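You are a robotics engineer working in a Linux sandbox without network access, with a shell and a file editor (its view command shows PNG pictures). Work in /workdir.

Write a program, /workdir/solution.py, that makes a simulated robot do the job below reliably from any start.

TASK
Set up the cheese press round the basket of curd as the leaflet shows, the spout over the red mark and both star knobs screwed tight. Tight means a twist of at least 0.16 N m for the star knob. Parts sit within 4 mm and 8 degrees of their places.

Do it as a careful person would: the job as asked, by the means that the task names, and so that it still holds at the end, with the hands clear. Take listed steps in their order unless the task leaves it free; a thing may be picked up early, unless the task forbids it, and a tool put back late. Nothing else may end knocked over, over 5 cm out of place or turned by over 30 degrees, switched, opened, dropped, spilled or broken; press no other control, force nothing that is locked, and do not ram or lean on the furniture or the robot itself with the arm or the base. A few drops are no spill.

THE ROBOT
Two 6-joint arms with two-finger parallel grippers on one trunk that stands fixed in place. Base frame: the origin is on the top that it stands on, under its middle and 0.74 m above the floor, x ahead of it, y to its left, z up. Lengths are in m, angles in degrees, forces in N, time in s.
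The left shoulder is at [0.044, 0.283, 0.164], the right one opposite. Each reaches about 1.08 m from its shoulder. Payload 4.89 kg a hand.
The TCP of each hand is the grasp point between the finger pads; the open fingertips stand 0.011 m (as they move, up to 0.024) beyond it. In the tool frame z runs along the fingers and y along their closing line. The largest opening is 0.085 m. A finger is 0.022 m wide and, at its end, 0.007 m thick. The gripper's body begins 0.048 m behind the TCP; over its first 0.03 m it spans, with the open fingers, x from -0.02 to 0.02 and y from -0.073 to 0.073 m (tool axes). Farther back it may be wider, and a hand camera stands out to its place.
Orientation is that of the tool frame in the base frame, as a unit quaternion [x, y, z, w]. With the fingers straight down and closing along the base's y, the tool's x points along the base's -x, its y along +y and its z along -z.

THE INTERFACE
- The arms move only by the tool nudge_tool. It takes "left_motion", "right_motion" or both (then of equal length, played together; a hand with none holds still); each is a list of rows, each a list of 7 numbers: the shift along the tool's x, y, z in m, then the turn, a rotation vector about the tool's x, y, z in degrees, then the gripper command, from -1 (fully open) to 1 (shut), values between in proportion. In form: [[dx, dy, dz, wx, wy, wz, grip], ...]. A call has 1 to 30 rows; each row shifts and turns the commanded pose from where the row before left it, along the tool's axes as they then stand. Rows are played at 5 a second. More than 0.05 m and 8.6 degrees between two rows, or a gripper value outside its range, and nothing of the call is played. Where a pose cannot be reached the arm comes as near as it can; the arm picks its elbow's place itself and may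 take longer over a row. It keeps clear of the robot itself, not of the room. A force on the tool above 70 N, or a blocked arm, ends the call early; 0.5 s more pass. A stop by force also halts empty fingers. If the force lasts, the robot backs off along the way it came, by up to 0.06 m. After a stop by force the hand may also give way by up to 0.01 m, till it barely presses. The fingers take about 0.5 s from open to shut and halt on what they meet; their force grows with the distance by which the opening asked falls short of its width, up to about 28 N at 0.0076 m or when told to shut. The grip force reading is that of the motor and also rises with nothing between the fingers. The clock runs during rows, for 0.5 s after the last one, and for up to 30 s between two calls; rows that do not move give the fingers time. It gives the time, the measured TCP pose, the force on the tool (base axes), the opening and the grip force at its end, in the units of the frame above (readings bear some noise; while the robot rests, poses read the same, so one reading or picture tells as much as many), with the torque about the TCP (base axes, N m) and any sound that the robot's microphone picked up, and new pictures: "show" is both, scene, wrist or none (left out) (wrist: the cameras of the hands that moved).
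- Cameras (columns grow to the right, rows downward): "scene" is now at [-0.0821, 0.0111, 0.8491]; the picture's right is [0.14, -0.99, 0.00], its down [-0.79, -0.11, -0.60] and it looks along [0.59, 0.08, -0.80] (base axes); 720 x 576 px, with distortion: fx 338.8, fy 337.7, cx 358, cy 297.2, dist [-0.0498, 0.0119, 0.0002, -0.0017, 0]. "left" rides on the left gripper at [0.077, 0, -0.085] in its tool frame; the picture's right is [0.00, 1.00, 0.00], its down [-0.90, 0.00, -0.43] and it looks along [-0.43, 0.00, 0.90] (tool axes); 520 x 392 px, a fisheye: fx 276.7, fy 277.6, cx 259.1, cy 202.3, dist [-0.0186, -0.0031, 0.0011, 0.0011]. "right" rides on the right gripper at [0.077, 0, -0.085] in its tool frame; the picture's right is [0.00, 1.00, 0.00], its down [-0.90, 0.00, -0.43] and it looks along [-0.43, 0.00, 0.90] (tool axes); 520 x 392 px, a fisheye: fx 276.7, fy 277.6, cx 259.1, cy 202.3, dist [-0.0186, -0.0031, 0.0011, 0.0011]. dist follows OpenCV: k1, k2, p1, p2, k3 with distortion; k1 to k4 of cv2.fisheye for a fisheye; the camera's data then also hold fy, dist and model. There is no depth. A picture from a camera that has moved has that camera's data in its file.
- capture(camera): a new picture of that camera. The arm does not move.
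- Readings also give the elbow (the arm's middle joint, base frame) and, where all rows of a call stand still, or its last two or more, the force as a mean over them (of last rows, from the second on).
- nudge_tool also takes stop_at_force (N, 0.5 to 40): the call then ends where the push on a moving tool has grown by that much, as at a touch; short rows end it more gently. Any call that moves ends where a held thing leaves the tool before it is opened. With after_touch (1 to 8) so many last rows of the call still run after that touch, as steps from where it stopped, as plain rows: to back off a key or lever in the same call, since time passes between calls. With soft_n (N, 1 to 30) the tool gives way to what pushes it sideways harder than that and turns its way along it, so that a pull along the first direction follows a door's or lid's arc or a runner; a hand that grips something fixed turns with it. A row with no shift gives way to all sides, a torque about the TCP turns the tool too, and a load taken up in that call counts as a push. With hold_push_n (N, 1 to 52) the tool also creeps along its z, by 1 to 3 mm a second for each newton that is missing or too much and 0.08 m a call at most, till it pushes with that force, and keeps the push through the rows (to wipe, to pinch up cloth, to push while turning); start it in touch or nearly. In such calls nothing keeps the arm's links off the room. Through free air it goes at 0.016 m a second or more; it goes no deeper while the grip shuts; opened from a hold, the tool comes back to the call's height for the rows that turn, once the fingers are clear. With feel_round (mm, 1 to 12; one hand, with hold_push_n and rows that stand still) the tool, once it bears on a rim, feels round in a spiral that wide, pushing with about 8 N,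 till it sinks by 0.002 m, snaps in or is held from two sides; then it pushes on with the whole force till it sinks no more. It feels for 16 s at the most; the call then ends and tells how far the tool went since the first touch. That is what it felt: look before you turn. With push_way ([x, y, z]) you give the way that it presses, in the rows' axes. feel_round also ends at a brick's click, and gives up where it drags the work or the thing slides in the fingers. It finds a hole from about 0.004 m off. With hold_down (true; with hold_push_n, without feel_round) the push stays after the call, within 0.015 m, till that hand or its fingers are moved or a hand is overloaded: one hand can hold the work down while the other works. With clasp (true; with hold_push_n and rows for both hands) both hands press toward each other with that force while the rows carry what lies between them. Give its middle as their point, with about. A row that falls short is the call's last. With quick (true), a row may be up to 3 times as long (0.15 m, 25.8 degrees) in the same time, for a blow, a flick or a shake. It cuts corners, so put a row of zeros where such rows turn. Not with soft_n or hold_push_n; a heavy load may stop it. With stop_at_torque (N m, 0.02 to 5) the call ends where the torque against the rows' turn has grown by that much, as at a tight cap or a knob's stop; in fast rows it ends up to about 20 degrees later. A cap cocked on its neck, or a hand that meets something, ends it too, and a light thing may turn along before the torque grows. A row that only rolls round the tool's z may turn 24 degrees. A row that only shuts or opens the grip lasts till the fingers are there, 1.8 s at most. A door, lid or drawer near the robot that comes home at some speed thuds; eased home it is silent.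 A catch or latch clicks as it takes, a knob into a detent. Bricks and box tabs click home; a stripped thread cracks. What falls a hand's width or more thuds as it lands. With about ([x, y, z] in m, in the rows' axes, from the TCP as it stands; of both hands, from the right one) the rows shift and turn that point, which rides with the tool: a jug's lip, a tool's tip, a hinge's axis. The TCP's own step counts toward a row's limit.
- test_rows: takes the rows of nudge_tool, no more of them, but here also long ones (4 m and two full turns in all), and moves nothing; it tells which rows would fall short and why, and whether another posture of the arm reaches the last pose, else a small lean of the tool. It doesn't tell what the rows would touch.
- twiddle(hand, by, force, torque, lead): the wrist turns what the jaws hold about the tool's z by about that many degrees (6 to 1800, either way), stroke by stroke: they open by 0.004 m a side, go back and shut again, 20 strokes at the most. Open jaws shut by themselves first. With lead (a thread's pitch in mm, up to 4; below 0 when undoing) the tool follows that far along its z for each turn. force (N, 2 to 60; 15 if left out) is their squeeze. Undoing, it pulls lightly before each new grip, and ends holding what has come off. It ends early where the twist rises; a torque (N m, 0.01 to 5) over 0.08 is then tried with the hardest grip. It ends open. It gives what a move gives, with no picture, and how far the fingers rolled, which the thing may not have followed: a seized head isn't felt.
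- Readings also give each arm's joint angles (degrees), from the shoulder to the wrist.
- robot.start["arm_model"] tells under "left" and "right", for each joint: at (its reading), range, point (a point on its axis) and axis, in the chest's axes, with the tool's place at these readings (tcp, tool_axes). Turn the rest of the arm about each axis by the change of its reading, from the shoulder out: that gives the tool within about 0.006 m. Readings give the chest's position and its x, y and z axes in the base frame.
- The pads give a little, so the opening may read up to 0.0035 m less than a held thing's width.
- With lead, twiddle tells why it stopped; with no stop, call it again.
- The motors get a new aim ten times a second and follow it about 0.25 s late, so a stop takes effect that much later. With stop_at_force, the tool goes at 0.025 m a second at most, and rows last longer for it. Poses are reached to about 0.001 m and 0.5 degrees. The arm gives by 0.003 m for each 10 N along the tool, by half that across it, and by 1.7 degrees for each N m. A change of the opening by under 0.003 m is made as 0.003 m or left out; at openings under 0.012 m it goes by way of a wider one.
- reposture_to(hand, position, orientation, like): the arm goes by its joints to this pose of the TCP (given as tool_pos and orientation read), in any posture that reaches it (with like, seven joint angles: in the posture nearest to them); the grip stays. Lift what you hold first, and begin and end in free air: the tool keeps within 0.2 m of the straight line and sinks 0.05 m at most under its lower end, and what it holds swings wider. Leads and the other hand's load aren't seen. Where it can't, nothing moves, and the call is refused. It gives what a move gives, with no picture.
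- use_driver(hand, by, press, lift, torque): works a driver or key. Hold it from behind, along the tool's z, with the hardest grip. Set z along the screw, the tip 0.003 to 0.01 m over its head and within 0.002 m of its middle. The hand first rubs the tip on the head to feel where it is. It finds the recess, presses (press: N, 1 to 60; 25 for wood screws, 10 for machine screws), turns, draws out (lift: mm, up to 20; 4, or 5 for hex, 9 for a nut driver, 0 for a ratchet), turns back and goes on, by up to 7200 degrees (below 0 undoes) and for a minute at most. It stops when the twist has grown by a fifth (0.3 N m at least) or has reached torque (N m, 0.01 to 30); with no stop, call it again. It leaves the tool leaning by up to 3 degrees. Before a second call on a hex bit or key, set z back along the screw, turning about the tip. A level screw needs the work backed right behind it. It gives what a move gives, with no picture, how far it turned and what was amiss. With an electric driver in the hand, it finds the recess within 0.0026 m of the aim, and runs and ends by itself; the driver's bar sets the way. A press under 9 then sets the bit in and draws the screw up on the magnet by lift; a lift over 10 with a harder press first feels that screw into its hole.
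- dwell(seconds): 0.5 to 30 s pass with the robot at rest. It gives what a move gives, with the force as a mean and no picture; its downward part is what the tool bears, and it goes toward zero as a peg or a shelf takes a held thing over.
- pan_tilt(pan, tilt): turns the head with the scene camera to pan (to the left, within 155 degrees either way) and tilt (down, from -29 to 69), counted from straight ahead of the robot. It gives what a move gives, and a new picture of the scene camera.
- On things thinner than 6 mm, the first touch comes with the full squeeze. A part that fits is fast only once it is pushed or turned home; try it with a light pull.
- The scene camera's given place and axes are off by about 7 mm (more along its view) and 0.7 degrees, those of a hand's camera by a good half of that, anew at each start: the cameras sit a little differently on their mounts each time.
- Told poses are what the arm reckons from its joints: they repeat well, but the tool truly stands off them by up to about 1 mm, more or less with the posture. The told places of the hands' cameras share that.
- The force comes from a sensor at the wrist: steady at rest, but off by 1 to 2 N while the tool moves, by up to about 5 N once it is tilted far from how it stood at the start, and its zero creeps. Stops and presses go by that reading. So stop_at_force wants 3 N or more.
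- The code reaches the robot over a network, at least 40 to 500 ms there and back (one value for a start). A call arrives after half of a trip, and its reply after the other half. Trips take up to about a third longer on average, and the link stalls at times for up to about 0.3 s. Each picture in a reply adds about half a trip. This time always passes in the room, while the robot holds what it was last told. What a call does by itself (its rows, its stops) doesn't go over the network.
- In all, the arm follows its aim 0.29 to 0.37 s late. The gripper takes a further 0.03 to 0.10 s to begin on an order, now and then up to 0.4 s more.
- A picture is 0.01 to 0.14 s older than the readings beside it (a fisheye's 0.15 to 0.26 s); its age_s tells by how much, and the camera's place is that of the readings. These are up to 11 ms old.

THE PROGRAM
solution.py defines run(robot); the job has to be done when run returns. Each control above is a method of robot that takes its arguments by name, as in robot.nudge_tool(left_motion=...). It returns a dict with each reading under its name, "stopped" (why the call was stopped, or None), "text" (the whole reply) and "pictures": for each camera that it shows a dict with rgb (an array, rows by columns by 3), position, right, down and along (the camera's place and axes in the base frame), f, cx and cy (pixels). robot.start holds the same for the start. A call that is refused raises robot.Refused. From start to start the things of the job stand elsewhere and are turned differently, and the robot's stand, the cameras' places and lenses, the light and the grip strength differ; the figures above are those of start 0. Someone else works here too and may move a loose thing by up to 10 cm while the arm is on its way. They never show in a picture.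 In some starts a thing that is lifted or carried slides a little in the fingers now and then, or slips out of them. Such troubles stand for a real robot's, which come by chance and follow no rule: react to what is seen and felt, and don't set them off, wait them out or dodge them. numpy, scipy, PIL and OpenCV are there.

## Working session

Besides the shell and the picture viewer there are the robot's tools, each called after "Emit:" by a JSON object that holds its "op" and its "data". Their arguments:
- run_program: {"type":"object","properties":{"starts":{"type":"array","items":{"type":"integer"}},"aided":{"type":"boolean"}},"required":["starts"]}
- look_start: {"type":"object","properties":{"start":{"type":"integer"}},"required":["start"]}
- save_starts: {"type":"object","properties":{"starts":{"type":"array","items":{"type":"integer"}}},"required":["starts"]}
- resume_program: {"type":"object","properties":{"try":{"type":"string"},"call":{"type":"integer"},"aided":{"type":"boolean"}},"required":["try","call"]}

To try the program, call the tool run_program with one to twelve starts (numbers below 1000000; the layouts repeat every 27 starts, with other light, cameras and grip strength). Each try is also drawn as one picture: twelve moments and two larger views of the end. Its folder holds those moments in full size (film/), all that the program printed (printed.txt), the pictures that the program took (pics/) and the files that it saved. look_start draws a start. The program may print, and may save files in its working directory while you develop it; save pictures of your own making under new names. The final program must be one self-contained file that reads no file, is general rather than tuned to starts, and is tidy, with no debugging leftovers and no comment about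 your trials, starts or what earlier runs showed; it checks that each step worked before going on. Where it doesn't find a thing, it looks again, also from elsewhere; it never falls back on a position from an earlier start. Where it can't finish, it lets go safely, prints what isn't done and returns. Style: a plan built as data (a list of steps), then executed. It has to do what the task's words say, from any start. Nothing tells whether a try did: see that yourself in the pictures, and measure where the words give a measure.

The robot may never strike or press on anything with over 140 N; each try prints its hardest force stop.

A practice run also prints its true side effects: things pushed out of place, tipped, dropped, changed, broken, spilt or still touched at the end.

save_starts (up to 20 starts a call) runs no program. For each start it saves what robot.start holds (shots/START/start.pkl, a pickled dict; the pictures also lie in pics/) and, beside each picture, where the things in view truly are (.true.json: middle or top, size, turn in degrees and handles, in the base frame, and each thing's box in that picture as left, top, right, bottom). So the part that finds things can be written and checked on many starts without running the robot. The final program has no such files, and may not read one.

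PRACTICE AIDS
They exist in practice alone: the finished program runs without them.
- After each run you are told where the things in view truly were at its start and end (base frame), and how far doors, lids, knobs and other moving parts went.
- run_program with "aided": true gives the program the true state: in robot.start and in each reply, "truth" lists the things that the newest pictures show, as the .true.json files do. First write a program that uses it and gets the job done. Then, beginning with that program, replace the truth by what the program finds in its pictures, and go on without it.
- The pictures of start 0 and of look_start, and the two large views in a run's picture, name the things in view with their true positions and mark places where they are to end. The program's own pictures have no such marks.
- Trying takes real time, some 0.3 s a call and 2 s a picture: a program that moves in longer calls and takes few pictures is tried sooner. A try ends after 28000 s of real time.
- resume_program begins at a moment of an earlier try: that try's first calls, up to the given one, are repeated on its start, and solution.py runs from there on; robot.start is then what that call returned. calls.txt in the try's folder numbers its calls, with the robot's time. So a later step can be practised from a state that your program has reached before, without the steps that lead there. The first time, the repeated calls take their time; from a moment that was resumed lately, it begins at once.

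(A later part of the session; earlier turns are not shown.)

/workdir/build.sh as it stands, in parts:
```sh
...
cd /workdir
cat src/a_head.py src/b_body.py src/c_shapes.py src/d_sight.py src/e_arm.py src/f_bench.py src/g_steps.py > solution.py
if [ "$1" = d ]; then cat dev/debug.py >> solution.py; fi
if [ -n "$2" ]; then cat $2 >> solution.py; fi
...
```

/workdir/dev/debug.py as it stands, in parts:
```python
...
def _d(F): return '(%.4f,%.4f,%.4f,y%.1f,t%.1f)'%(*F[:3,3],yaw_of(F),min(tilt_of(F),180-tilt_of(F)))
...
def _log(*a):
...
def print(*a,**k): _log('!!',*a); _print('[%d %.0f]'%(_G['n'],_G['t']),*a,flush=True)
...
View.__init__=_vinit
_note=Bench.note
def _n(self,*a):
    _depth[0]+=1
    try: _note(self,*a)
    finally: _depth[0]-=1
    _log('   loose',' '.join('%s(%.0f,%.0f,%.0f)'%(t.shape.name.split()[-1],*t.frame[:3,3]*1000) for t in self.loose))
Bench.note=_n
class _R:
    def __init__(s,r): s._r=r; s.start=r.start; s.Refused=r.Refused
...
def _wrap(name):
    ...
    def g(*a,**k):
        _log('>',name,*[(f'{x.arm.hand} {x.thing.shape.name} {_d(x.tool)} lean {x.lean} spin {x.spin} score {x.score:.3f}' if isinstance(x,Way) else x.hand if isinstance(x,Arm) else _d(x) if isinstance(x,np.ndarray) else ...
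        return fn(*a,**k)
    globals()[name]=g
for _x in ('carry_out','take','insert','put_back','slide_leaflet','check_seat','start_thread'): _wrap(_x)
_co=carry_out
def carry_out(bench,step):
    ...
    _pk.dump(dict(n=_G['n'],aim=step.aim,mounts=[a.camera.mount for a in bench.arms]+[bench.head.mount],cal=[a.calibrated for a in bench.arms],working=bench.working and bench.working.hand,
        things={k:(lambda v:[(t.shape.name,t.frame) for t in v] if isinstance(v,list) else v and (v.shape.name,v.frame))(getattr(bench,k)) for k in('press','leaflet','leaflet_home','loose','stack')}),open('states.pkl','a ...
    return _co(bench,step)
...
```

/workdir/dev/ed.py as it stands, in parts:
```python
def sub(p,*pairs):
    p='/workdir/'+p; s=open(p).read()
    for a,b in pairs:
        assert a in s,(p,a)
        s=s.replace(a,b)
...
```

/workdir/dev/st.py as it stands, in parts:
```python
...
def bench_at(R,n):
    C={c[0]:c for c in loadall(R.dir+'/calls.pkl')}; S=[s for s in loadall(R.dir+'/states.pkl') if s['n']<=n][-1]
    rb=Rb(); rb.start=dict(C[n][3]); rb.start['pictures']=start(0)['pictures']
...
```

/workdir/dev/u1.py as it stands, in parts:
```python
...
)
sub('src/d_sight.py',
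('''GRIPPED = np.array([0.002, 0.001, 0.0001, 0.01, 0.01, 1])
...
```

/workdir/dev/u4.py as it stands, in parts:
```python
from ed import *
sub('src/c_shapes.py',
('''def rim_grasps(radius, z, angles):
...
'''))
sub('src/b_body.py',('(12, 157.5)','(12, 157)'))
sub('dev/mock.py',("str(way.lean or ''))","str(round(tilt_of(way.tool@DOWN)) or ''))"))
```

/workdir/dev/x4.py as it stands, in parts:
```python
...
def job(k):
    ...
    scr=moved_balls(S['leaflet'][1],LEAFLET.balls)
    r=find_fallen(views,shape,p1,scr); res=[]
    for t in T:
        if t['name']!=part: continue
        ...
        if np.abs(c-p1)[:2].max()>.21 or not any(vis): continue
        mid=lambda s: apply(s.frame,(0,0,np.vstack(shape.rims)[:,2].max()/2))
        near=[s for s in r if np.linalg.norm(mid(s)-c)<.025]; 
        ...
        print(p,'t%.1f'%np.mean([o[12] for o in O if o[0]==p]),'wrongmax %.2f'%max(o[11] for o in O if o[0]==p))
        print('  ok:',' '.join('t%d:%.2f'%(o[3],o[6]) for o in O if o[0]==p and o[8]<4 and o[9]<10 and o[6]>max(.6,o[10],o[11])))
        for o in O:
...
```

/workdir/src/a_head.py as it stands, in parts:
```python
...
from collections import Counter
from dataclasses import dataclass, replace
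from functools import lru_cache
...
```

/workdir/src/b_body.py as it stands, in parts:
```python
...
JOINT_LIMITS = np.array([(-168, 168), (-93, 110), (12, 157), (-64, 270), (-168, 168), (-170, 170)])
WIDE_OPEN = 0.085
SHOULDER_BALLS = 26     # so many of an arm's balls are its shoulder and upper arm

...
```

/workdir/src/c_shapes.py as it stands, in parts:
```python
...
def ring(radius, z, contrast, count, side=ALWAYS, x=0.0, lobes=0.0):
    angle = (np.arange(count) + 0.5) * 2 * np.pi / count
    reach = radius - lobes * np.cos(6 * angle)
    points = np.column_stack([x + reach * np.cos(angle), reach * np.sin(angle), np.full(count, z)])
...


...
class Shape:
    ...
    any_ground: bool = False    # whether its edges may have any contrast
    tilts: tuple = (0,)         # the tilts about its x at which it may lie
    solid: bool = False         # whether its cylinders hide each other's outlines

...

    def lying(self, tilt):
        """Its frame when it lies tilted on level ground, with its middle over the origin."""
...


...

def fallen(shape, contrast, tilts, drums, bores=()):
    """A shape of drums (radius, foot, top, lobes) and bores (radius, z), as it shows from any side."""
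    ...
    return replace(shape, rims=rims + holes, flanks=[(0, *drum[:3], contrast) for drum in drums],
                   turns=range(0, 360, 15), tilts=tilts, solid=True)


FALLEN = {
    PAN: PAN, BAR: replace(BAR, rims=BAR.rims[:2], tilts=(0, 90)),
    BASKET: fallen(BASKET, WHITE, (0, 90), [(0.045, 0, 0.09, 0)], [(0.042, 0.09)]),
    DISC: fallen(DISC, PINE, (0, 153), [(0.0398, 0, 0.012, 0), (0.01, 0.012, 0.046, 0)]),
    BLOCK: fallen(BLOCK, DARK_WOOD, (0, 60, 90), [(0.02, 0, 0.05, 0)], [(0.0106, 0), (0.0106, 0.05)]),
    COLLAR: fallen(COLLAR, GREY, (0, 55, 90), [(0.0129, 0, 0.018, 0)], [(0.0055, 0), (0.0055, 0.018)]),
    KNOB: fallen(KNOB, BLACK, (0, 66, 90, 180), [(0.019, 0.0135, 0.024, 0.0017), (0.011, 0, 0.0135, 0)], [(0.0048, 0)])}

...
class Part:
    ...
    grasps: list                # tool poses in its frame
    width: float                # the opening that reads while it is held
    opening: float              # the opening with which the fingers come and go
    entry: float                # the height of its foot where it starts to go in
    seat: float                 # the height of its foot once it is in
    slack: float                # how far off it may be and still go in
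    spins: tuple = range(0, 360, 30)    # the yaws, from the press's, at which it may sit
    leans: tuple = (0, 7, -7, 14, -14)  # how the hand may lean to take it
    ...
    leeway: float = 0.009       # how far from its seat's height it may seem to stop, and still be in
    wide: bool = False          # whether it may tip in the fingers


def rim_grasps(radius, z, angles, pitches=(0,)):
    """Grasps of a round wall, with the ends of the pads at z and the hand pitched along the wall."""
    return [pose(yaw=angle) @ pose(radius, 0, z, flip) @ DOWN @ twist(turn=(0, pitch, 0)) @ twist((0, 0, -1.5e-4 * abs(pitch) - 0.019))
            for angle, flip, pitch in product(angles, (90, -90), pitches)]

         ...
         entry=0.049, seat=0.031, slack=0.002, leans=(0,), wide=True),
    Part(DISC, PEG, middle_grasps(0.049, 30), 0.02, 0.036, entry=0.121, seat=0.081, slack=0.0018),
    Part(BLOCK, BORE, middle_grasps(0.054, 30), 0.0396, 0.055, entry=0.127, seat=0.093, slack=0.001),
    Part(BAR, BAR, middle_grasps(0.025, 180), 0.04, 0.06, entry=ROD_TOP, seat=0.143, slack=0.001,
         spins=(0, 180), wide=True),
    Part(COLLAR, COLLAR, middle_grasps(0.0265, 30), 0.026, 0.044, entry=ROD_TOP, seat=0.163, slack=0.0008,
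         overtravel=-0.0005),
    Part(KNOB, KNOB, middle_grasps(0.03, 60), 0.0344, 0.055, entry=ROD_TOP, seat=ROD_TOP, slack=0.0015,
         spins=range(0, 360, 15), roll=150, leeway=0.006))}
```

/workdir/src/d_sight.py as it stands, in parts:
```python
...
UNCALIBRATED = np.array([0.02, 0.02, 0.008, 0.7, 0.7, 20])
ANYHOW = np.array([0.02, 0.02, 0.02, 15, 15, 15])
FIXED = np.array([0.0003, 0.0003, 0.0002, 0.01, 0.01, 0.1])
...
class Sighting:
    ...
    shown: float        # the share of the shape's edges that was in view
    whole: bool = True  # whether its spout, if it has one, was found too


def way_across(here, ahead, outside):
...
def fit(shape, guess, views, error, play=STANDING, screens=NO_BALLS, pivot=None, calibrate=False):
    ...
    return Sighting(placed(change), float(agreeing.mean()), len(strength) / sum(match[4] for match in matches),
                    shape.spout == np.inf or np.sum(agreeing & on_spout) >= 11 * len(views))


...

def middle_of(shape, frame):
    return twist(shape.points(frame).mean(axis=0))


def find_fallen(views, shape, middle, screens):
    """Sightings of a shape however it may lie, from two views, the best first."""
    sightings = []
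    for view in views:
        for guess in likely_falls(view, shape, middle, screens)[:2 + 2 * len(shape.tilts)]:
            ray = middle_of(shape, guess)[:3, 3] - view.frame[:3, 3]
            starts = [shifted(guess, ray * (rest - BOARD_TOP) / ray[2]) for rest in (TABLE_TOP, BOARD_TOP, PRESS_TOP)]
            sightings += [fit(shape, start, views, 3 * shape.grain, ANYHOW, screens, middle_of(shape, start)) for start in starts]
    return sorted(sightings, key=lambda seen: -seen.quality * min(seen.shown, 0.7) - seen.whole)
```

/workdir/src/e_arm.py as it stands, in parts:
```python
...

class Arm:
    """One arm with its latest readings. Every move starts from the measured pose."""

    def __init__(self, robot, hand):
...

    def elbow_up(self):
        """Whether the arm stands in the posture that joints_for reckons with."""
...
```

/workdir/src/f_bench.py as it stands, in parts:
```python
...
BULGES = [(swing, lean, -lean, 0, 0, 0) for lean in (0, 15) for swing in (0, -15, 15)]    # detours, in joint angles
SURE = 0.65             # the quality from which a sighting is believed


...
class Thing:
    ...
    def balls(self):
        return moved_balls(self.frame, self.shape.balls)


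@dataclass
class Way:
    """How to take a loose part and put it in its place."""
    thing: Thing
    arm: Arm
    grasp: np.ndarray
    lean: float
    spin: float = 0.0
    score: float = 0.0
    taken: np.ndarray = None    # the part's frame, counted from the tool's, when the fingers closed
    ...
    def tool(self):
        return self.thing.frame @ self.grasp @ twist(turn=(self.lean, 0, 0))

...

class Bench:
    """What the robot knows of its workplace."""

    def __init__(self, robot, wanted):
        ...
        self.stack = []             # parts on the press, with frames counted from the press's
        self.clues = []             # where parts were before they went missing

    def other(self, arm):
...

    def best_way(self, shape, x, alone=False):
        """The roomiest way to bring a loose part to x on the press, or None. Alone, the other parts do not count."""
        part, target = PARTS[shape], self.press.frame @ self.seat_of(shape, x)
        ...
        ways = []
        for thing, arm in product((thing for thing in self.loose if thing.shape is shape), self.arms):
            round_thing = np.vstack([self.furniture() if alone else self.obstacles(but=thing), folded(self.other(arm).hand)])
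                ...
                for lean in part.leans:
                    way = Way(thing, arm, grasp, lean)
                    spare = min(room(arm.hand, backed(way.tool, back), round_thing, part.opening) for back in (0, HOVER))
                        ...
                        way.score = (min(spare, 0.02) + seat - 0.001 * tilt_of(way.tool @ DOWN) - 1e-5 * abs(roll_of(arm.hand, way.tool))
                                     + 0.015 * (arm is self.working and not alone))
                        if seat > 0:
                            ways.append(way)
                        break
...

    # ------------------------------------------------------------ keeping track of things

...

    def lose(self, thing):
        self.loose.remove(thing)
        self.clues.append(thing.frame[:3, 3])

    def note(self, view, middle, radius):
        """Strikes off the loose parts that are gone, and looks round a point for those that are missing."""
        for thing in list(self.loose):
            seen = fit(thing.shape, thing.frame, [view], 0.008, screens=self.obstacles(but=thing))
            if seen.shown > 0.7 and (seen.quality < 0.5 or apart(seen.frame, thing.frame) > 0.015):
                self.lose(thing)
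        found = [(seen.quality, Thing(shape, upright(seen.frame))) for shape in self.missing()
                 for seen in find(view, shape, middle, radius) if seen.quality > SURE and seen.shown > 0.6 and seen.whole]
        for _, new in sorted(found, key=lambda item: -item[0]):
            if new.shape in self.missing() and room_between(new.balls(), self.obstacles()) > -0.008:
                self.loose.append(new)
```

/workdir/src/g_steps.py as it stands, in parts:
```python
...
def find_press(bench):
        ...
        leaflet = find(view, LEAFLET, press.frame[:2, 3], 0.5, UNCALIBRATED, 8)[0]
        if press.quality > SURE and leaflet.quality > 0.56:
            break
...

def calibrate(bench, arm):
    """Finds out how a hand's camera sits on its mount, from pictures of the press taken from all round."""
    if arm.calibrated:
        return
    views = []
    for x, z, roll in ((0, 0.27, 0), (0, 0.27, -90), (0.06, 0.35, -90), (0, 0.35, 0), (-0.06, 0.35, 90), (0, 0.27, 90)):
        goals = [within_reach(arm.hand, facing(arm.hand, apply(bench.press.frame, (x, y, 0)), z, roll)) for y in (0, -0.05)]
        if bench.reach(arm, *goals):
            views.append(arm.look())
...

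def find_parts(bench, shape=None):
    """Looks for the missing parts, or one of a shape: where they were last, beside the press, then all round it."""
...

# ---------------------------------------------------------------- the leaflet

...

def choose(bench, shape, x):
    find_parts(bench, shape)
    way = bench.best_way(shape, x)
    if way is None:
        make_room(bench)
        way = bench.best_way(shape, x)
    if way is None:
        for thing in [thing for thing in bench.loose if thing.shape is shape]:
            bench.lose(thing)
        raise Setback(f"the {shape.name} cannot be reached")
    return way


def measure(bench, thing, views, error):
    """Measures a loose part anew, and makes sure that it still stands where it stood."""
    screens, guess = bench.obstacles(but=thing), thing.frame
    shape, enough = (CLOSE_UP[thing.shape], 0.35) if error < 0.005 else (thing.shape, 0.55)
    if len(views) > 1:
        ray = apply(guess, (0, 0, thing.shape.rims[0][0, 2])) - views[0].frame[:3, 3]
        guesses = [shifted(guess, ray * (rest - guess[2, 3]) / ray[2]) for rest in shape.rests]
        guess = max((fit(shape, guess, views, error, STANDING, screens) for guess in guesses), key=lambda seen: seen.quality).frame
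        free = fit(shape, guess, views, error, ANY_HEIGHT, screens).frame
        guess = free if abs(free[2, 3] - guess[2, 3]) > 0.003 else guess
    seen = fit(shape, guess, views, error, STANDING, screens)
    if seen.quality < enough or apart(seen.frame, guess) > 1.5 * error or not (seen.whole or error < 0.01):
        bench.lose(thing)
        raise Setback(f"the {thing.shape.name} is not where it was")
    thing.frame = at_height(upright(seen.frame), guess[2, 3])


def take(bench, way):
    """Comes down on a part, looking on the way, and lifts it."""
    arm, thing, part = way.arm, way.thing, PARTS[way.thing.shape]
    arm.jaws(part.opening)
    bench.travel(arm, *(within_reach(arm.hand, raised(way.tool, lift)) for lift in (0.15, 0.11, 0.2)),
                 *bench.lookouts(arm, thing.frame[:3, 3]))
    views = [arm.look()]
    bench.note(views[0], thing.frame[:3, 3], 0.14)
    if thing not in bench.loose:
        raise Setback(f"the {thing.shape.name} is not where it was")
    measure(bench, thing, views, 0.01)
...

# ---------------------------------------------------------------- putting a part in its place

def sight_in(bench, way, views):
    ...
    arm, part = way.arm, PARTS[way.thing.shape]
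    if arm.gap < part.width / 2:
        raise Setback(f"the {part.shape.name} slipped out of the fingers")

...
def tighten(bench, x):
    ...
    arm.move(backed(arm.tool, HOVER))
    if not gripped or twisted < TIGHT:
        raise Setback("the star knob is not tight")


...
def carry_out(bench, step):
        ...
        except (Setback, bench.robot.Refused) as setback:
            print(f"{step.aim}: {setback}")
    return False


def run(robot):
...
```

View /workdir/m.png

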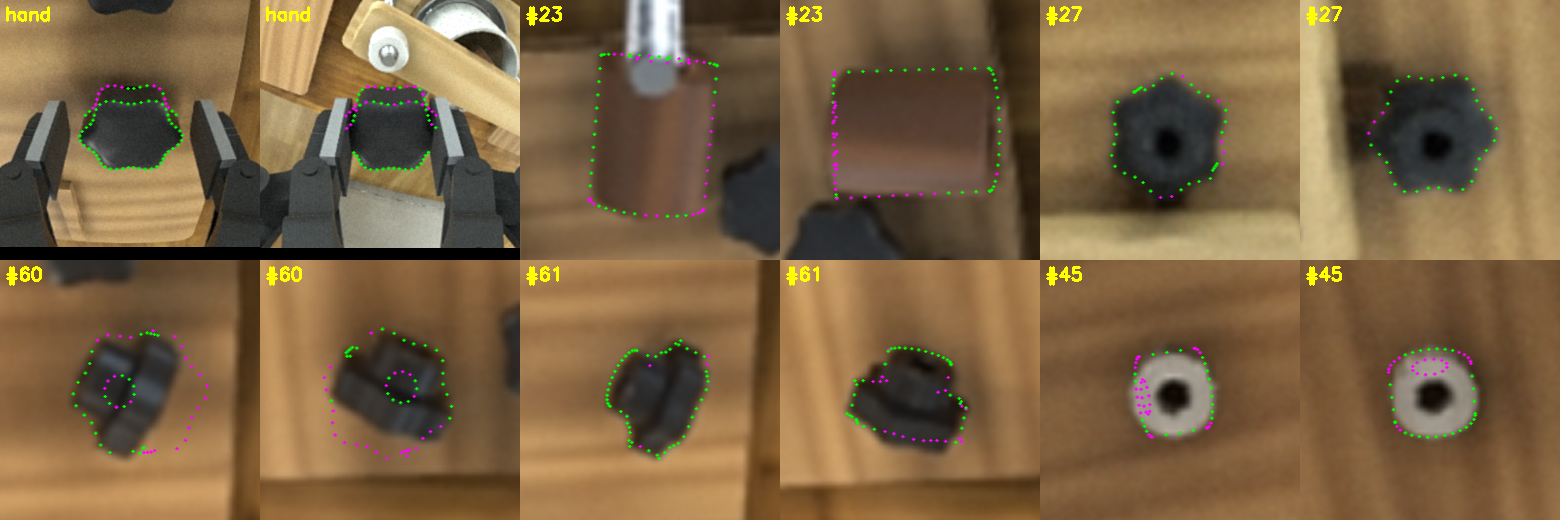

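```bash
cd /workdir/dev; python3 - <<'E'
from ed import *
sub('src/c_shapes.py',('radius - lobes * np.cos','radius + lobes * np.cos'),
('''    wide: bool = False          # whether it may tip in the fingers
''','''    wide: bool = False          # whether it may tip in the fingers
    stands: tuple = (0,)        # the tilts at which it may be let go after a fall, the best first

    @property
    def round(self):
        return len(self.spins) > 2
'''),
('entry=0.121, seat=0.081, slack=0.0018)','entry=0.121, seat=0.081, slack=0.0018, stands=(0, 65)'+')'),
('entry=0.127, seat=0.093, slack=0.001)','entry=0.127, seat=0.093, slack=0.001, stands=(0, 180, 90))'),
('spins=(0, 180), wide=True)','spins=(0, 180), wide=True, stands=(0, 180, 50, 130))'),
('overtravel=-0.0005)','overtravel=-0.0005, stands=(0, 180, 90))'),
('roll=150, leeway=0.006))}','roll=150, leeway=0.006, stands=(0, 90)))}'))
open('/workdir/src/c_shapes.py','a').write('''

def holds(contact, reach, width, opening, pitch=180):
    """Grasps that close along a contact's y and reach that far past it, each with its width and opening."""
    return [(contact @ pose(yaw=flip) @ twist(turn=(0, angle, 0)) @ twist((0, 0, reach - FINGERTIP)), width, opening)
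            for flip, angle in product((0, 180), range(-pitch, min(pitch + 1, 180), 15))]


def across(z, x=0.0):
    return pose(x, 0, z, 90) @ DOWN


def endwise(z, y=0.0):
    return twist((0, y, z), (90, 0, 0))


# The further ways to hold a part that has fallen.
HOLDS = {
    PAN: [],
    BASKET: holds(across(0.087, 0.0435), 0.018, 0.007, 0.024, 60),
    DISC: holds(across(0.049), 0.024, 0.02, 0.036, 30) + holds(across(0.006), 0.02, 0.08, WIDE_OPEN),
    BLOCK: holds(across(0.025), 0.011, 0.04, 0.058) + holds(endwise(0.025), 0.011, 0.05, 0.066),
    BAR: holds(pose(z=0.014) @ DOWN, 0.008, 0.04, 0.06, 30) + holds(endwise(0.01, 0.014), 0.008, 0.02, 0.034, 30),
    COLLAR: (holds(across(0.012), 0.006, 0.026, 0.04) + holds(across(0.006), 0.006, 0.026, 0.04)
             + holds(endwise(0.009), 0.006, 0.018, 0.03)),
    KNOB: holds(across(0.019), 0.008, 0.038, 0.054, 105) + holds(across(0.003) @ DOWN, 0.001, 0.022, 0.036, 60)}
''')
sub('src/b_body.py',('WIDE_OPEN = 0.085\n','WIDE_OPEN, FINGERTIP = 0.085, 0.024\n'))
sub('src/d_sight.py',
('ANYHOW = np','ANYHOW = np'),
('''    whole: bool = True  # whether its spout, if it has one, was found too
''','''    whole: bool = True  # whether its spout, if it has one, was found too
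    support: int = 0    # how many points of its edges were found
'''),
('>= 11 * len(views))','>= 11 * len(views), int(agreeing.sum()))'))
between('src/d_sight.py','def middle_of(',None,'''def middle_of(shape, frame):
    return twist(shape.points(frame).mean(axis=0))


def fit_fallen(shape, guess, views, error, screens):
    """Fits a thing at the tilt of the guess, or at any tilt if that is clearly better."""
    level, free = (fit(shape, guess, views, error, play, screens, middle_of(shape, guess)) for play in (ANY_HEIGHT, ANYHOW))
    return replace(free, quality=free.quality - 0.08) if free.quality - 0.08 > level.quality else level


def find_fallen(views, shape, middle, screens):
    """Sightings of a shape however it may lie, from two views, the best first."""
    sightings = []
    for view in views:
        for guess in likely_falls(view, shape, middle, screens)[:2 + 2 * len(shape.tilts)]:
            ray = middle_of(shape, guess)[:3, 3] - view.frame[:3, 3]
            sightings += [fit_fallen(shape, shifted(guess, ray * (rest - BOARD_TOP) / ray[2]), views, 3 * shape.grain, screens)
                          for rest in (TABLE_TOP, BOARD_TOP, PRESS_TOP)]
    grounded = [seen for seen in sightings if seen.whole and seen.shown > 0.55 and -0.005 < shape.points(seen.frame)[:, 2].min() < 0.05]
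    return sorted(grounded, key=lambda seen: -seen.quality - 0.3 * seen.support / max(other.support + 1 for other in grounded))
''')
s=open('x4.py').read()
s=s.replace("    r=find_fallen(views,shape,p1,scr); res=[]\n","    res=[]; lf=scr\n").replace("        mid=lambda","""        tilted=lambda u: moved_balls(pose(*u['centre'][:2],u['foot_top_z'][0],u['yaw']),SH[u['name']].balls) if u['tilt']<15 or u['name'][0] in 'ts' else NO_BALLS
        scr=np.vstack([lf]+[tilted(u) for u in T if u['name'] in ('thrust collar','star knob','pressing block','curd basket','pressing disc') and np.linalg.norm(u['centre']-c)>.02])
        r=[s for s in find_fallen(views,shape,p1,scr) if room_between(moved_balls(s.frame,shape.balls),scr)>-.008]
        mid=lambda""").replace("(0,0,np.vstack","(.0145*(part=='whey pan'),0,np.vstack").replace("o[6]>max(.6,o[10],o[11])","o[6]>max(.6,o[11])")
open('x4.py','w').write(s)
E
time python3 x4.py
```

```text
cross bar t3.6 wrongmax 0.83
  ok: t0:0.90 t0:0.99 t0:0.94 t0:1.00 t90:0.96
   #63 63:86 t0 z26 vis2 q0.91 s1.00 err 3.5 14° rival 0.00 wrong 0.70
   #47 60:102 t92 z32 vis2 q0.79 s0.93 err 4.9 2° rival 0.00 wrong 0.60
curd basket t2.5 wrongmax 0.45
  ok: t0:0.95 t0:0.94 t0:0.89 t90:0.99 t90:0.97 t90:1.00
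   #58 61:141 t89 z46 vis2 q0.00 s0.00 err 99.0 99° rival 0.00 wrong 0.45
   #50 60:156 t90 z45 vis2 q0.00 s0.00 err 99.0 99° rival 0.00 wrong 0.37
pressing block t3.1 wrongmax 0.59
  ok: t0:0.79 t0:0.99 t89:0.62 t90:0.84
pressing disc t2.5 wrongmax 0.87
  ok: t0:0.91 t0:0.99 t0:0.98 t0:0.98 t0:1.00 t153:0.88
   #64 63:107 t0 z50 vis2 q0.92 s1.00 err 4.5 9° rival 0.00 wrong 0.32
   #6 55:138 t14 z63 vis2 q0.87 s1.00 err 1.1 1° rival 0.00 wrong 0.87
star knob t5.5 wrongmax 0.47
  ok: t0:0.95 t0:0.96 t0:0.96 t0:0.83 t0:0.89 t0:0.98 t0:0.94 t0:0.98 t9:0.81 t66:0.84 t90:0.67 t162:0.87 t166:0.80 t180:0.91 t180:0.95 t180:0.91
   #9 56:30 t0 z28 vis2 q1.00 s1.00 err 4.6 0° rival 0.84 wrong 0.29
   #9 56:30 t0 z28 vis2 q0.88 s1.00 err 4.0 0° rival 0.78 wrong 0.29
   #10 56:48 t0 z28 vis2 q0.92 s1.00 err 4.1 7° rival 0.71 wrong 0.28
   #18 57:30 t0 z28 vis2 q0.77 s1.00 err 6.4 0° rival 0.66 wrong 0.32
   #43 60:30 t0 z28 vis2 q0.88 s1.00 err 3.7 11° rival 0.77 wrong 0.40
   #52 61:30 t0 z28 vis2 q0.87 s1.00 err 4.5 24° rival 0.87 wrong 0.41
   #61 63:50 t3 z15 vis2 q0.64 s1.00 err 2.8 23° rival 0.64 wrong 0.18
   #1 55:48 t90 z44 vis2 q0.77 s1.00 err 2.8 24° rival 0.77 wrong 0.35
   #60 63:32 t90 z33 vis2 q0.70 s1.00 err 1.6 24° rival 0.70 wrong 0.30
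   #61 63:50 t90 z33 vis2 q0.62 s1.00 err 3.1 39° rival 0.62 wrong 0.26
thrust collar t3.9 wrongmax 0.68
  ok: t0:0.94 t0:1.00 t0:0.97 t0:1.00 t0:0.97 t0:0.95 t0:0.92 t0:0.98 t0:0.89 t0:1.00 t0:0.87 t0:0.95 t0:0.90 t0:0.95 t0:0.92 t0:0.92 t0:0.93 t0:1.00 t0:0.84 t10:0.90 t55:0.97 t90:0.82 t90:0.92 t180:0.91 t180:0.88
   #20 57:66 t0 z25 vis1 q0.97 s0.63 err 16.7 0° rival 0.86 wrong 0.42
whey pan t1.7 wrongmax 0.00
  ok: t0:0.99 t0:0.97 t0:0.99 t0:0.99 t7:0.89 t13:0.90 t16:0.90
   #42 59:174 t2 z29 vis2 q0.00 s0.00 err 99.0 99° rival 0.00 wrong 0.00
real	2m12.640s
user	4m2.861s
sys	0m16.042s
```

```bash
cd /workdir/dev; cat > x6.py <<'E'
exec(open('x3.py').read().split("\nif __name__=='__main__':\n    best")[0])
import itertools
O=[o for o in pickle.load(open('x4.pkl','rb')) if o[0]=='star knob' and o[-2] is not None and 50<o[3]<120]
groups=[]
CA=cases()
for o in O:
    c=apply(o[-2],(0,0,.012)); vs=[]
    for R,i,m,t,n in CA:
        if R.dir[-2:]==o[1] and t['name']=='star knob' and np.linalg.norm(t['centre']-c)<.006 and abs(t['tilt']-o[3])<4:
            v=R.view(i,m)
            if v.shows(c[None])[0]: vs.append((np.linalg.norm(v.frame[:3,3]-c),v))
    vs=[v for _,v in sorted(vs,key=lambda a:a[0])[:5]]
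    if len(vs)>2: groups.append((o,vs))
print([(o[1],o[3],len(vs)) for o,vs in groups])
def ev(foot,hub,r,top=.024,hf=0):
    s=fallen(KNOB,BLACK,(0,),[(r,foot,top,.0017),(hub,hf,foot,0)],[(.0048,0)]); q=[]
    for o,vs in groups:
        f=o[-2]
        for _ in range(2): f=(r_:=fit(s,f,vs,.004,ANYHOW,NO_BALLS,middle_of(s,f))).frame
        q.append((r_.quality,tilt_of(f)-o[3]))
    return np.array(q)
for a in [(.0135,.011,.019),(.012,.011,.019),(.011,.011,.019),(.012,.01,.019),(.012,.012,.019),(.0135,.01,.019),(.012,.011,.0185),(.012,.011,.0195),(.012,.011,.019,.023),(.012,.011,.019,.0245)]:
    q=ev(*a); print(a,q[:,0].mean().round(3),q[:,0].round(2),q[:,1].round(0))
E
python3 x6.py
```

```text
[('61', 66, 5), ('55', 90, 5), ('55', 90, 5), ('63', 90, 5), ('63', 90, 5)]
(0.0135, 0.011, 0.019) 0.617 [0.88 0.45 0.71 0.52 0.52] [  1.   3. -22.   3.   3.]
(0.012, 0.011, 0.019) 0.601 [0.84 0.53 0.66 0.51 0.47] [  1.   2. -24.   1. -14.]
(0.011, 0.011, 0.019) 0.572 [0.83 0.52 0.67 0.51 0.33] [  2.   5. -24.   2. -35.]
(0.012, 0.01, 0.019) 0.596 [0.84 0.49 0.63 0.54 0.48] [  3.   4. -26.   3. -13.]
(0.012, 0.012, 0.019) 0.557 [0.81 0.47 0.69 0.49 0.33] [  1.   1. -24.   0. -42.]
(0.0135, 0.01, 0.019) 0.594 [0.89 0.46 0.6  0.51 0.52] [  1.   3. -25.   2.   2.]
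(0.012, 0.011, 0.0185) 0.596 [0.85 0.56 0.69 0.48 0.41] [  1.   2. -24.   2. -14.]
(0.012, 0.011, 0.0195) 0.559 [0.84 0.5  0.61 0.49 0.34] [  3.   5. -24.   1. -27.]
(0.012, 0.011, 0.019, 0.023) 0.666 [0.91 0.54 0.71 0.58 0.6 ] [  1.   5. -27.   2.   2.]
(0.012, 0.011, 0.019, 0.0245) 0.55 [0.78 0.49 0.64 0.49 0.35] [  0.   3. -23.   3. -37.]
```

```bash
cd /workdir/dev; python3 - <<'E'
from ed import *
sub('src/a_head.py',('from dataclasses','from contextlib import suppress\nfrom dataclasses'))
sub('src/c_shapes.py',
('[(0.019, 0.0135, 0.024, 0.0017), (0.011, 0, 0.0135, 0)], [(0.0048, 0)])','[(0.019, 0.0135, 0.023, 0.0017), (0.0108, 0, 0.0135, 0)], [(0.0048, 0)], 0.56)'),
('[(0.0106, 0), (0.0106, 0.05)]),','[(0.0106, 0), (0.0106, 0.05)], 0.6),'),
('drums, bores=()):','drums, bores=(), sure=0.72):'),
('tilts=tilts, solid=True)','tilts=tilts, solid=True, sure=sure)'),
("rims=BAR.rims[:2], tilts=(0, 90))","rims=BAR.rims[:2], tilts=(0, 90), sure=0.75)"),
("    tilts: tuple = (0,) ","    sure: float = 0.65          # the quality from which a sighting of it is believed\n    tilts: tuple = (0,) "),
("holds(across(0.003) @ DOWN, 0.001,","holds(pose(0, -0.003, 0.0035, 90), 0.001,"),
("    PAN: [],\n","    PAN: [(grasp, PARTS[PAN].width, PARTS[PAN].opening) for grasp in PARTS[PAN].grasps],\n"),
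("    BASKET: holds(across(0.087, 0.0435), 0.018, 0.007, 0.024, 60),","    BASKET: holds(across(0.087, 0.0435), 0.018, 0.007, 0.024, 60),"),
("    def lying(self","    def foot(self, frame):\n        return self.points(frame)[:, 2].min()\n\n    def lying(self"),
)
sub('src/d_sight.py',('shape.points(seen.frame)[:, 2].min()','shape.foot(seen.frame)'))
sub('src/e_arm.py',('''

class Arm:''','''

class Defeat(Setback):
    """Something failed in such a way that another try is of no use."""


class Arm:'''),
('''    def elbow_up(self):''','''    def holds(self):
        return self.held is not None and self.gap > 0.002

    def elbow_up(self):'''))
sub('src/f_bench.py',
('SURE = 0.65             # the quality from which a sighting is believed\n','STEEPEST = 62           # how far from upright a hand may be near the table\n'),
('''        return moved_balls(self.frame, self.shape.balls)

''','''        return moved_balls(self.frame, self.shape.balls)

    @property
    def askew(self):
        return tilt_of(self.frame) > 1

'''),
('''    lean: float
    spin: float = 0.0
''','''    width: float
    opening: float
    lean: float = 0.0
    spin: float = 0.0           # the part's yaw on the press
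    tilt: float = None          # the part's tilt when it is let go, if it is only brought to a clearing
'''),
('''

class Bench:''','''

def room_by_ground(hand, tool, ground, obstacles, gap, load=NO_BALLS):
    """The room to spare at a tool pose near the ground, and a step back from it; below 0 where the arm cannot be there."""
    joints = joints_for(hand, tool)
    if joints is None or tilt_of(tool @ DOWN) > STEEPEST:
        return -1.0
    balls = np.vstack([arm_balls(hand, joints), moved_balls(tool, hand_balls(gap))])
    if np.any(balls[:, 2] - balls[:, 3] < np.where(balls[:, 3] < 0.01, ground + 0.0005, max(ground, BOARD_TOP))):
        return -1.0
    return min(room(hand, tool, obstacles, gap, load), room(hand, backed(tool, HOVER), obstacles, gap, load), 0.02)


class Bench:'''),
('''        self.clues = []             # where parts were before they went missing
''','''        self.clearings = []         # level places, where parts stood at first
        self.astray = set()         # the shapes of parts that have gone missing, and so may lie anyhow
        self.clues = []             # where to look for them first
        self.failures = []          # tool poses at which the fingers failed to take a part
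'''),
('''    def best_way(self, shape, x, alone=False):
        """The roomiest way to bring a loose part to x''','''    def merit(self, way):
        """Favours the arm that is at work, a part that lies high up on the press, and a grasp that has not failed."""
        tool = way.tool
        failed = sum(apart(tool, failure) < 0.025 and abs(tool[:3, 1] @ failure[:3, 1]) > 0.8 for failure in self.failures)
        return 0.015 * (way.arm is self.working) + 0.05 * (way.thing.frame[2, 3] > 0.1) - 0.04 * failed

    def best_way(self, shape, x, alone=False):
        """The roomiest way to bring a standing part to x'''),
('if thing.shape is shape), self.arms):','if thing.shape is shape and not thing.askew), self.arms):'),
('Way(thing, arm, grasp, lean)','Way(thing, arm, grasp, part.width, part.opening, lean)'),
('+ 0.015 * (arm is self.working and not alone))','+ (0 if alone else self.merit(way)))'),
('''    # ------------------------------------------------------------ keeping track''','''    def stands(self, arm, thing, grasp, opening, tilt):
        """Tool poses that set a part down on a clearing at that tilt, the best first."""
        over_origin = FALLEN[thing.shape].lying(tilt) @ grasp
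        if tilt_of(over_origin @ DOWN) > STEEPEST or np.min(moved_balls(over_origin, hand_balls(opening)) @ (0, 0, 1, -1)) < 0:
            return []
        around = np.vstack([self.obstacles(but=thing), folded(self.other(arm).hand)])
        load, stands = moved_balls(inverse(grasp), thing.shape.balls), []
        for clearing, yaw in product(self.clearings, range(0, 360, 30)):
            tool = pose(*clearing.frame[:3, 3], yaw) @ over_origin
            spare = room_by_ground(arm.hand, tool, TABLE_TOP, around, opening, load)
            if spare > 0 and joints_for(arm.hand, at_height(tool, LOOKOUT)) is not None:
                stands.append((spare + 0.01 * (clearing.shape is thing.shape) - 2e-5 * abs(roll_of(arm.hand, tool)), tool))
        return [tool for _, tool in sorted(stands, key=lambda stand: -stand[0])]

    def rescue(self, shape):
        """The best way to take a part however it lies, and let it go on a clearing as upright as may be; or None."""
        part, ways = PARTS[shape], []
        for thing, arm in product((thing for thing in self.loose if thing.shape is shape), self.arms):
            around = np.vstack([self.obstacles(but=thing), folded(self.other(arm).hand)])
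            ground = FALLEN[shape].foot(thing.frame)
            level = np.degrees(np.arctan2(-thing.frame[2, 0], thing.frame[2, 1]))
            spins = level + np.arange(0, 360, 30) if part.round else np.subtract(part.spins, part.spins[0])
            for spin, (grasp, width, opening), tilt in product(spins, HOLDS[shape], part.stands):
                way = Way(thing, arm, pose(yaw=spin) @ grasp, width, opening, tilt=tilt)
                pitches = np.array([tilt_of(way.tool @ DOWN), tilt_of(twist(turn=(tilt, 0, 0)) @ grasp @ DOWN)])
                if pitches.max() < STEEPEST and (spare := room_by_ground(arm.hand, way.tool, ground, around, opening)) > 0:
                    way.score = (spare + self.merit(way) - 3e-6 * pitches @ pitches - 0.03 * (tilt % 180 > 0)
                                 - 0.03 * abs(way.tool[2, 1]) - 2e-5 * abs(roll_of(arm.hand, way.tool)))
                    ways.append((way, grasp))
        return next((replace(way, upright=grasp) for way, grasp in sorted(ways, key=lambda item: -item[0].score)
                     if self.stands(way.arm, way.thing, grasp, way.opening, way.tilt)), None)

    # ------------------------------------------------------------ keeping track'''))
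between('src/f_bench.py','    def lose(self',None,'''    def lose(self, thing):
        if thing in self.loose:
            self.loose.remove(thing)
        self.astray.add(thing.shape)
        self.clues.append(thing.frame[:3, 3])

    def check_loose(self, view):
        """Strikes off the standing parts that are gone."""
        for thing in [thing for thing in self.loose if not thing.askew]:
            seen = fit(thing.shape, thing.frame, [view], 0.008, screens=self.obstacles(but=thing))
            if seen.shown > 0.7 and (seen.quality < 0.5 or apart(seen.frame, thing.frame) > 0.015):
                self.lose(thing)

    def note_standing(self, view, middle):
        """Looks round a point for the parts that have not been seen yet."""
        found = [(seen.quality, Thing(shape, upright(seen.frame))) for shape in self.missing() if shape not in self.astray
                 for seen in find(view, shape, middle, 0.21) if seen.quality > shape.sure and seen.shown > 0.6 and seen.whole]
        for _, new in sorted(found, key=lambda item: -item[0]):
            if new.shape in self.missing() and room_between(new.balls(), self.obstacles()) > -0.008:
                self.loose.append(new)
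                self.clearings += [replace(new)] * (new.shape is not BAR)

    def note_fallen(self, views, middle):
        """Looks round a point for the parts that have gone astray."""
        for shape in [shape for shape in self.missing().elements() if shape in self.astray]:
            model, known = FALLEN[shape], np.vstack([self.stacked(), balls_of([self.leaflet] + self.loose)])
            for seen in find_fallen(views, model, middle, known):
                heart = np.append(middle_of(model, seen.frame)[:3, 3], 0)[None]
                if seen.quality > model.sure and room_between(heart, self.obstacles()) > 0:
                    self.loose.append(Thing(shape, seen.frame))
                    break
''')
sub('src/f_bench.py',("replace(way, upright=grasp)","way"),("    ways.append((way, grasp))","    ways.append(way)"),
("for way, grasp in sorted(ways, key=lambda item: -item[0].score)","for way in sorted(ways, key=lambda way: -way.score)"),
("self.stands(way.arm, way.thing, grasp, way.opening, way.tilt)","self.stands(way.arm, way.thing, way.grasp, way.opening, way.tilt)"),
("Way(thing, arm, pose(yaw=spin) @ grasp, width, opening, tilt=tilt)","Way(thing, arm, grasp, width, opening, swivel=spin, tilt=tilt)"),
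("    lean: float = 0.0\n","    lean: float = 0.0\n    swivel: float = 0.0         # how far round a round part the grasp is taken\n"),
("return self.thing.frame @ self.grasp @","return self.thing.frame @ pose(yaw=self.swivel) @ self.grasp @"))
sub('src/g_steps.py',('press.quality > SURE and','press.quality > PRESS.sure and'))
between('src/g_steps.py','def find_parts(','# ---------------------------------------------------------------- the leaflet','''def look_at(bench, spot, rolls):
    """A hand's view of a spot, or None where no hand gets near it."""
    for arm in sorted(bench.arms, key=lambda arm: arm is not bench.working):
        goals = [goal for goal in bench.lookouts(arm, spot, rolls=rolls) if np.hypot(*(goal[:2, 3] - spot[:2])) < 0.2]
        if any(room(arm.hand, goal, bench.furniture()) > 0 for goal in goals):
            calibrate(bench, arm)
            if bench.reach(arm, *goals):
                return arm.look()
    return None


def find_parts(bench):
    """Looks for the missing parts: where they were last, beside the press, then all round it."""
    spots = bench.clues[::-1] + list(apply(bench.press.frame, [
        (x, y, 0) for y in (0, 0.14, -0.14, -0.3, 0.3) for x in (-0.27, 0.27, -0.45, 0.45, 0)]))
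    bench.clues, thorough = [], bench.astray.issuperset(bench.missing())
    for spot in spots:
        views = []
        for rolls in ((0, 30, -30), (90, -90, 135, -135)):
            if not bench.missing():
                return
            if view := look_at(bench, spot, rolls):
                views.append(view)
                bench.note_standing(view, spot)
        if len(views) == 2:
            bench.note_fallen(views, spot)
    if missing := bench.missing():
        bench.astray.update(missing)
        raise (Defeat if thorough else Setback)("no " + ", no ".join(shape.name for shape in missing) + " is to be seen")


''')
between('src/g_steps.py','def choose(','# ---------------------------------------------------------------- putting a part','''def choose(bench, shape, x):
    """The way to bring a part to x on the press. One that has fallen or is hemmed in is first stood on a clearing."""
    for _ in range(4):
        find_parts(bench)
        if way := bench.best_way(shape, x):
            return way
        if any(thing.shape is shape and not thing.askew for thing in bench.loose):
            make_room(bench)
            if way := bench.best_way(shape, x):
                return way
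        way = bench.rescue(shape)
        if way is None:
            break
        try:
            take(bench, way)
        finally:
            set_down(bench, way)
    for thing in [thing for thing in bench.loose if thing.shape is shape]:
        bench.lose(thing)
    raise Setback(f"the {shape.name} cannot be reached")


def measure(bench, thing, views, error):
    """Measures a loose part anew, and makes sure that it is still where it was."""
    screens, guess = bench.obstacles(but=thing), thing.frame
    shape, enough = (CLOSE_UP[thing.shape], 0.35) if error < 0.005 else (thing.shape, 0.55)
    if thing.askew:
        shape, enough = FALLEN[thing.shape], 0.35
        seen = (fit_fallen(shape, guess, views, error, screens) if len(views) > 1
                else fit(shape, guess, views, error, STANDING, screens, middle_of(shape, guess)))
    else:
        if len(views) > 1:
            ray = apply(guess, (0, 0, thing.shape.rims[0][0, 2])) - views[0].frame[:3, 3]
            guesses = [shifted(guess, ray * (rest - guess[2, 3]) / ray[2]) for rest in (*shape.rests, guess[2, 3])]
            guess = max((fit(shape, guess, views, error, STANDING, screens) for guess in guesses),
                        key=lambda seen: seen.quality + 0.03 * any(abs(seen.frame[2, 3] - rest) < 0.0005 for rest in shape.rests)).frame
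            free = fit(shape, guess, views, error, ANY_HEIGHT, screens).frame
            guess = free if abs(free[2, 3] - guess[2, 3]) > 0.003 else guess
        seen = fit(shape, guess, views, error, STANDING, screens)
        seen.frame = at_height(upright(seen.frame), guess[2, 3])
    moved = apart(middle_of(shape, seen.frame), middle_of(shape, guess))
    if seen.quality < enough or moved > 1.5 * error or not (seen.whole or error < 0.01):
        raise Setback(f"the {thing.shape.name} is not where it was")
    thing.frame = seen.frame


def close_on(bench, way):
    """Brings open fingers down on a part and shuts them, or else backs off."""
    arm, thing = way.arm, way.thing
    try:
        if arm.feel(way.tool, step=0.004) or np.linalg.norm(arm.tool[:3, 3] - way.tool[:3, 3]) > 0.004:
            raise Setback(f"the fingers did not get down to the {thing.shape.name}")
        if way.tilt is None:
            measure(bench, thing, [arm.look()], 0.002)
        arm.jaws(0)
        if arm.gap < 0.002 or abs(arm.gap - way.width) > (0.0025 if way.tilt is None else 0.0055):
            raise Setback(f"the fingers did not close well on the {thing.shape.name}")
    except Setback:
        bench.failures.append(way.tool)
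        arm.jaws(way.opening)
        arm.move(backed(arm.tool, HOVER))
        raise


def take(bench, way):
    """Comes down on a part, looking on the way, and lifts it."""
    arm, thing = way.arm, way.thing
    calibrate(bench, arm)
    arm.jaws(way.opening)
    try:
        bench.travel(arm, *(within_reach(arm.hand, backed(way.tool, back)) for back in (0.15, 0.11, 0.2)),
                     *bench.lookouts(arm, thing.frame[:3, 3]))
        views = [arm.look()]
        bench.check_loose(views[0])
        if thing not in bench.loose:
            raise Setback(f"the {thing.shape.name} is not where it was")
        measure(bench, thing, views, 0.01)
        bench.travel(arm, backed(way.tool, HOVER))
        measure(bench, thing, views + [arm.look()], 0.006)
        arm.move(backed(way.tool, HOVER - 0.01))
        close_on(bench, way)
    except Setback:
        if thing in bench.loose:
            bench.lose(thing)
        raise
    along = apply(inverse(arm.tool), way.tool[:3, 3]) * (1, 0, 1)
    way.taken = twist(along) @ inverse(way.grasp)
    arm.held = Thing(thing.shape, way.taken)
    bench.loose.remove(thing)
    arm.move(backed(arm.tool, HOVER), 0.008)


def set_down(bench, way):
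    """Lets go of what a hand holds, on a clearing. If it has slipped out, it is sought where it was taken from."""
    arm, shape = way.arm, way.thing.shape
    if arm.held is None:
        return
    for _ in range(3):
        with suppress(Setback):
            if arm.holds():
                stands = bench.stands(arm, way.thing, inverse(arm.held.frame), way.opening, way.tilt or 0)
                bench.travel(arm, *(raised(tool, HOVER) for tool in stands[:12]))
            break
    if arm.holds():
        arm.feel(raised(arm.tool, -0.012 - FALLEN[shape].foot(arm.tool @ arm.held.frame)), step=0.003)
        arm.jaws(way.opening)
    bench.lose(way.thing)
    bench.clues.append((arm.tool @ arm.held.frame)[:3, 3])
    arm.held = None
    arm.move(backed(arm.tool, HOVER))


''')
sub('src/g_steps.py',('''    calibrate(bench, arm)
    try:
        take(bench, way)
        insert(bench, way, x)
    except Setback:
        if arm.held:
            put_back(bench, way)
        raise''','''    try:
        take(bench, way)
        insert(bench, way, x)
    except Setback:
        set_down(bench, way)
        raise'''),
('if arm.gap < part.width / 2:\n        raise Setback(f"the {part.shape.name} slipped','if not arm.holds():\n        raise Setback(f"the {part.shape.name} slipped'),
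('''    if not gripped or twisted < TIGHT:
        raise''','''    if not gripped or twisted < TIGHT:
        screw_down(bench, x)
        raise'''),
('''            print(f"{step.aim}: {setback}")
''','''            print(f"{step.aim}: {setback}")
            if isinstance(setback, Defeat):
                break
'''),(', 10)',', 12)'))
sub('dev/debug.py',('''_note=Bench.note
def _n(self,*a):
    _depth[0]+=1
    try: _note(self,*a)
    finally: _depth[0]-=1
    _log('   loose',' '.join('%s(%.0f,%.0f,%.0f)'%(t.shape.name.split()[-1],*t.frame[:3,3]*1000) for t in self.loose))
Bench.note=_n
''','''def _quiet(name):
    fn=getattr(Bench,name)
    def _n(self,*a):
        _depth[0]+=1; before=list(self.loose)
        try: fn(self,*a)
        finally: _depth[0]-=1
        if before!=self.loose or name=='note_fallen': _log('  ',name,'+',[t.shape.name+_d(t.frame)+'T%.0f'%tilt_of(t.frame) for t in self.loose if t not in before],'-',[t.shape.name for t in before if t not in self.loose])
    setattr(Bench,name,_n)
for _x in ('check_loose','note_standing','note_fallen'): _quiet(_x)
_ff=find_fallen
def find_fallen(*a):
    r=_ff(*a); _log('    fallen',a[1].name,[_d(s.frame)+'T%.0f q%.2f s%.2f'%(tilt_of(s.frame),s.quality,s.shown) for s in r[:1]]); return r
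'''),("'put_back',","'set_down',"),("lean {x.lean} spin {x.spin}","lean {x.lean} spin {x.spin} tilt {x.tilt} w {x.width}"),
("'loose','stack')","'loose','stack','clearings')"))
E
cat > quick.py <<'E'


# ======== QUICK (no screwing)
PLAN[:]=[s for s in PLAN if s.action not in (screw_down,tighten,return_leaflet)]
E
cat > drop.py <<'E'


# ======== FORCED DROPS (dev only): some parts are let fall once on their way to the press
_ins=insert; _dropped=set()
def insert(bench,way,x):
    shape=way.thing.shape; arm=way.arm
    rng=np.random.default_rng(int(abs(bench.leaflet_home.frame[0,3])*1e6)+len(bench.wanted))
    if (shape,x) not in _dropped and rng.random()<ODDS[shape]:
        _dropped.add((shape,x))
        goal=at_height(bench.press.frame@bench.seat_of(shape,x)@pose(yaw=way.spin),OVER_RODS+.02)@inverse(arm.held.frame)
        poses=bench.route(arm,goal) or line(arm.tool,raised(arm.tool,.2),.03)
        near=[i for i,p in enumerate(poses) if i>2 and apart(p,poses[0])<.09 and i<14] or [2]
        k=int(near[-1-min(len(near)-1,int(rng.integers(0,4)))])
        opened=float(max(-1,1-2*(arm.gap+.007)/WIDE_OPEN))
        rows=[[*map(float,apply(inverse(a),b[:3,3])),*map(float,turn_between(a,b)),1.0 if i<k else opened] for i,(a,b) in enumerate(zip([arm.tool]+poses,poses))][:k+3]
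        _log('DROP',shape.name,k,len(poses))
        arm.read(bench.robot.nudge_tool(**{arm.hand+'_motion':rows})); arm.grip=opened; arm.jaws(arm.gap+.01); arm.jaws(0)
        raise Setback('FORCED DROP')
    _dropped.add((shape,x))
    return _ins(bench,way,x)
ODDS={PAN:.5,BASKET:.7,DISC:.4,BLOCK:.9,BAR:.3,COLLAR:.7,KNOB:.9}
E
cat > x7.py <<'E'
exec(open('st.py').read())
R=Run('23.40'); n=[s['n'] for s in loadall(R.dir+'/states.pkl') if 'whey' in s['aim']][0]
b=bench_at(R,n); b.clearings=[replace(t) for t in b.loose if t.shape is not BAR]; b.working=b.arms[1]; L=list(b.loose)
rng=np.random.default_rng(0); order=[PAN,BASKET,DISC,BLOCK,BAR,COLLAR,KNOB]
for shape,tilts in ((PAN,(9,)),(BASKET,(90,)),(DISC,(153,)),(BLOCK,(90,)),(BAR,(90,)),(COLLAR,(90,)),(KNOB,(66,90,180))):
    for tilt in tilts:
        out=[]; t0=time.time()
        for yaw in range(0,360,60):
            own=[t for t in L if t.shape is shape][0]; th=Thing(shape,pose(*own.frame[:2,3],.016,yaw+rng.uniform(0,60))@FALLEN[shape].lying(tilt))
            b.loose=[t for t in L if order.index(t.shape)>order.index(shape)]+[th]
            w=b.rescue(shape); out.append(w and '%s %d→%d w%d'%(w.arm.hand[0],round(tilt_of(w.tool@DOWN)),w.tilt,w.width*1000))
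        print(shape.name,tilt,out,'%.1fs'%((time.time()-t0)/6))
E
cd /workdir; ./build.sh; cd dev; python3 x7.py
```

```text
1720 solution.py
whey pan 9 ['r 9→0 w4', 'r 9→0 w4', 'r 9→0 w4', 'r 9→0 w4', 'r 1→0 w4', 'r 9→0 w4'] 0.4s
curd basket 90 ['r 45→0 w7', 'r 45→0 w7', 'r 45→0 w7', 'r 41→0 w7', 'r 30→0 w7', 'r 30→0 w7'] 0.3s
pressing disc 153 ['l 33→65 w80', 'l 38→65 w80', 'l 48→65 w80', 'l 52→65 w80', 'r 48→65 w80', 'r 38→65 w80'] 0.2s
pressing block 90 ['l 45→180 w40', 'r 30→180 w40', 'r 30→180 w40', 'l 45→0 w40', 'r 30→0 w40', 'l 45→180 w40'] 0.6s
cross bar 90 ['l 0→50 w20', 'l 0→50 w20', 'l 0→50 w20', 'l 0→50 w20', 'l 0→50 w20', 'l 0→50 w20'] 0.2s
thrust collar 90 ['r 45→0 w26', 'r 30→0 w26', 'r 30→0 w26', 'r 45→180 w26', 'r 30→180 w26', 'r 30→0 w26'] 0.9s
star knob 66 ['r 21→0 w38', 'r 6→0 w38', 'r 6→0 w38', 'r 6→0 w38', 'r 6→0 w38', 'r 21→0 w38'] 0.3s
star knob 90 ['r 0→90 w38', 'l 45→0 w38', 'l 45→0 w38', 'r 0→90 w38', 'r 0→90 w38', 'r 30→0 w38'] 0.3s
star knob 180 ['r 30→90 w22', 'r 30→90 w22', 'r 30→90 w22', 'r 30→90 w22', 'r 45→90 w22', 'r 30→90 w22'] 0.3s
```

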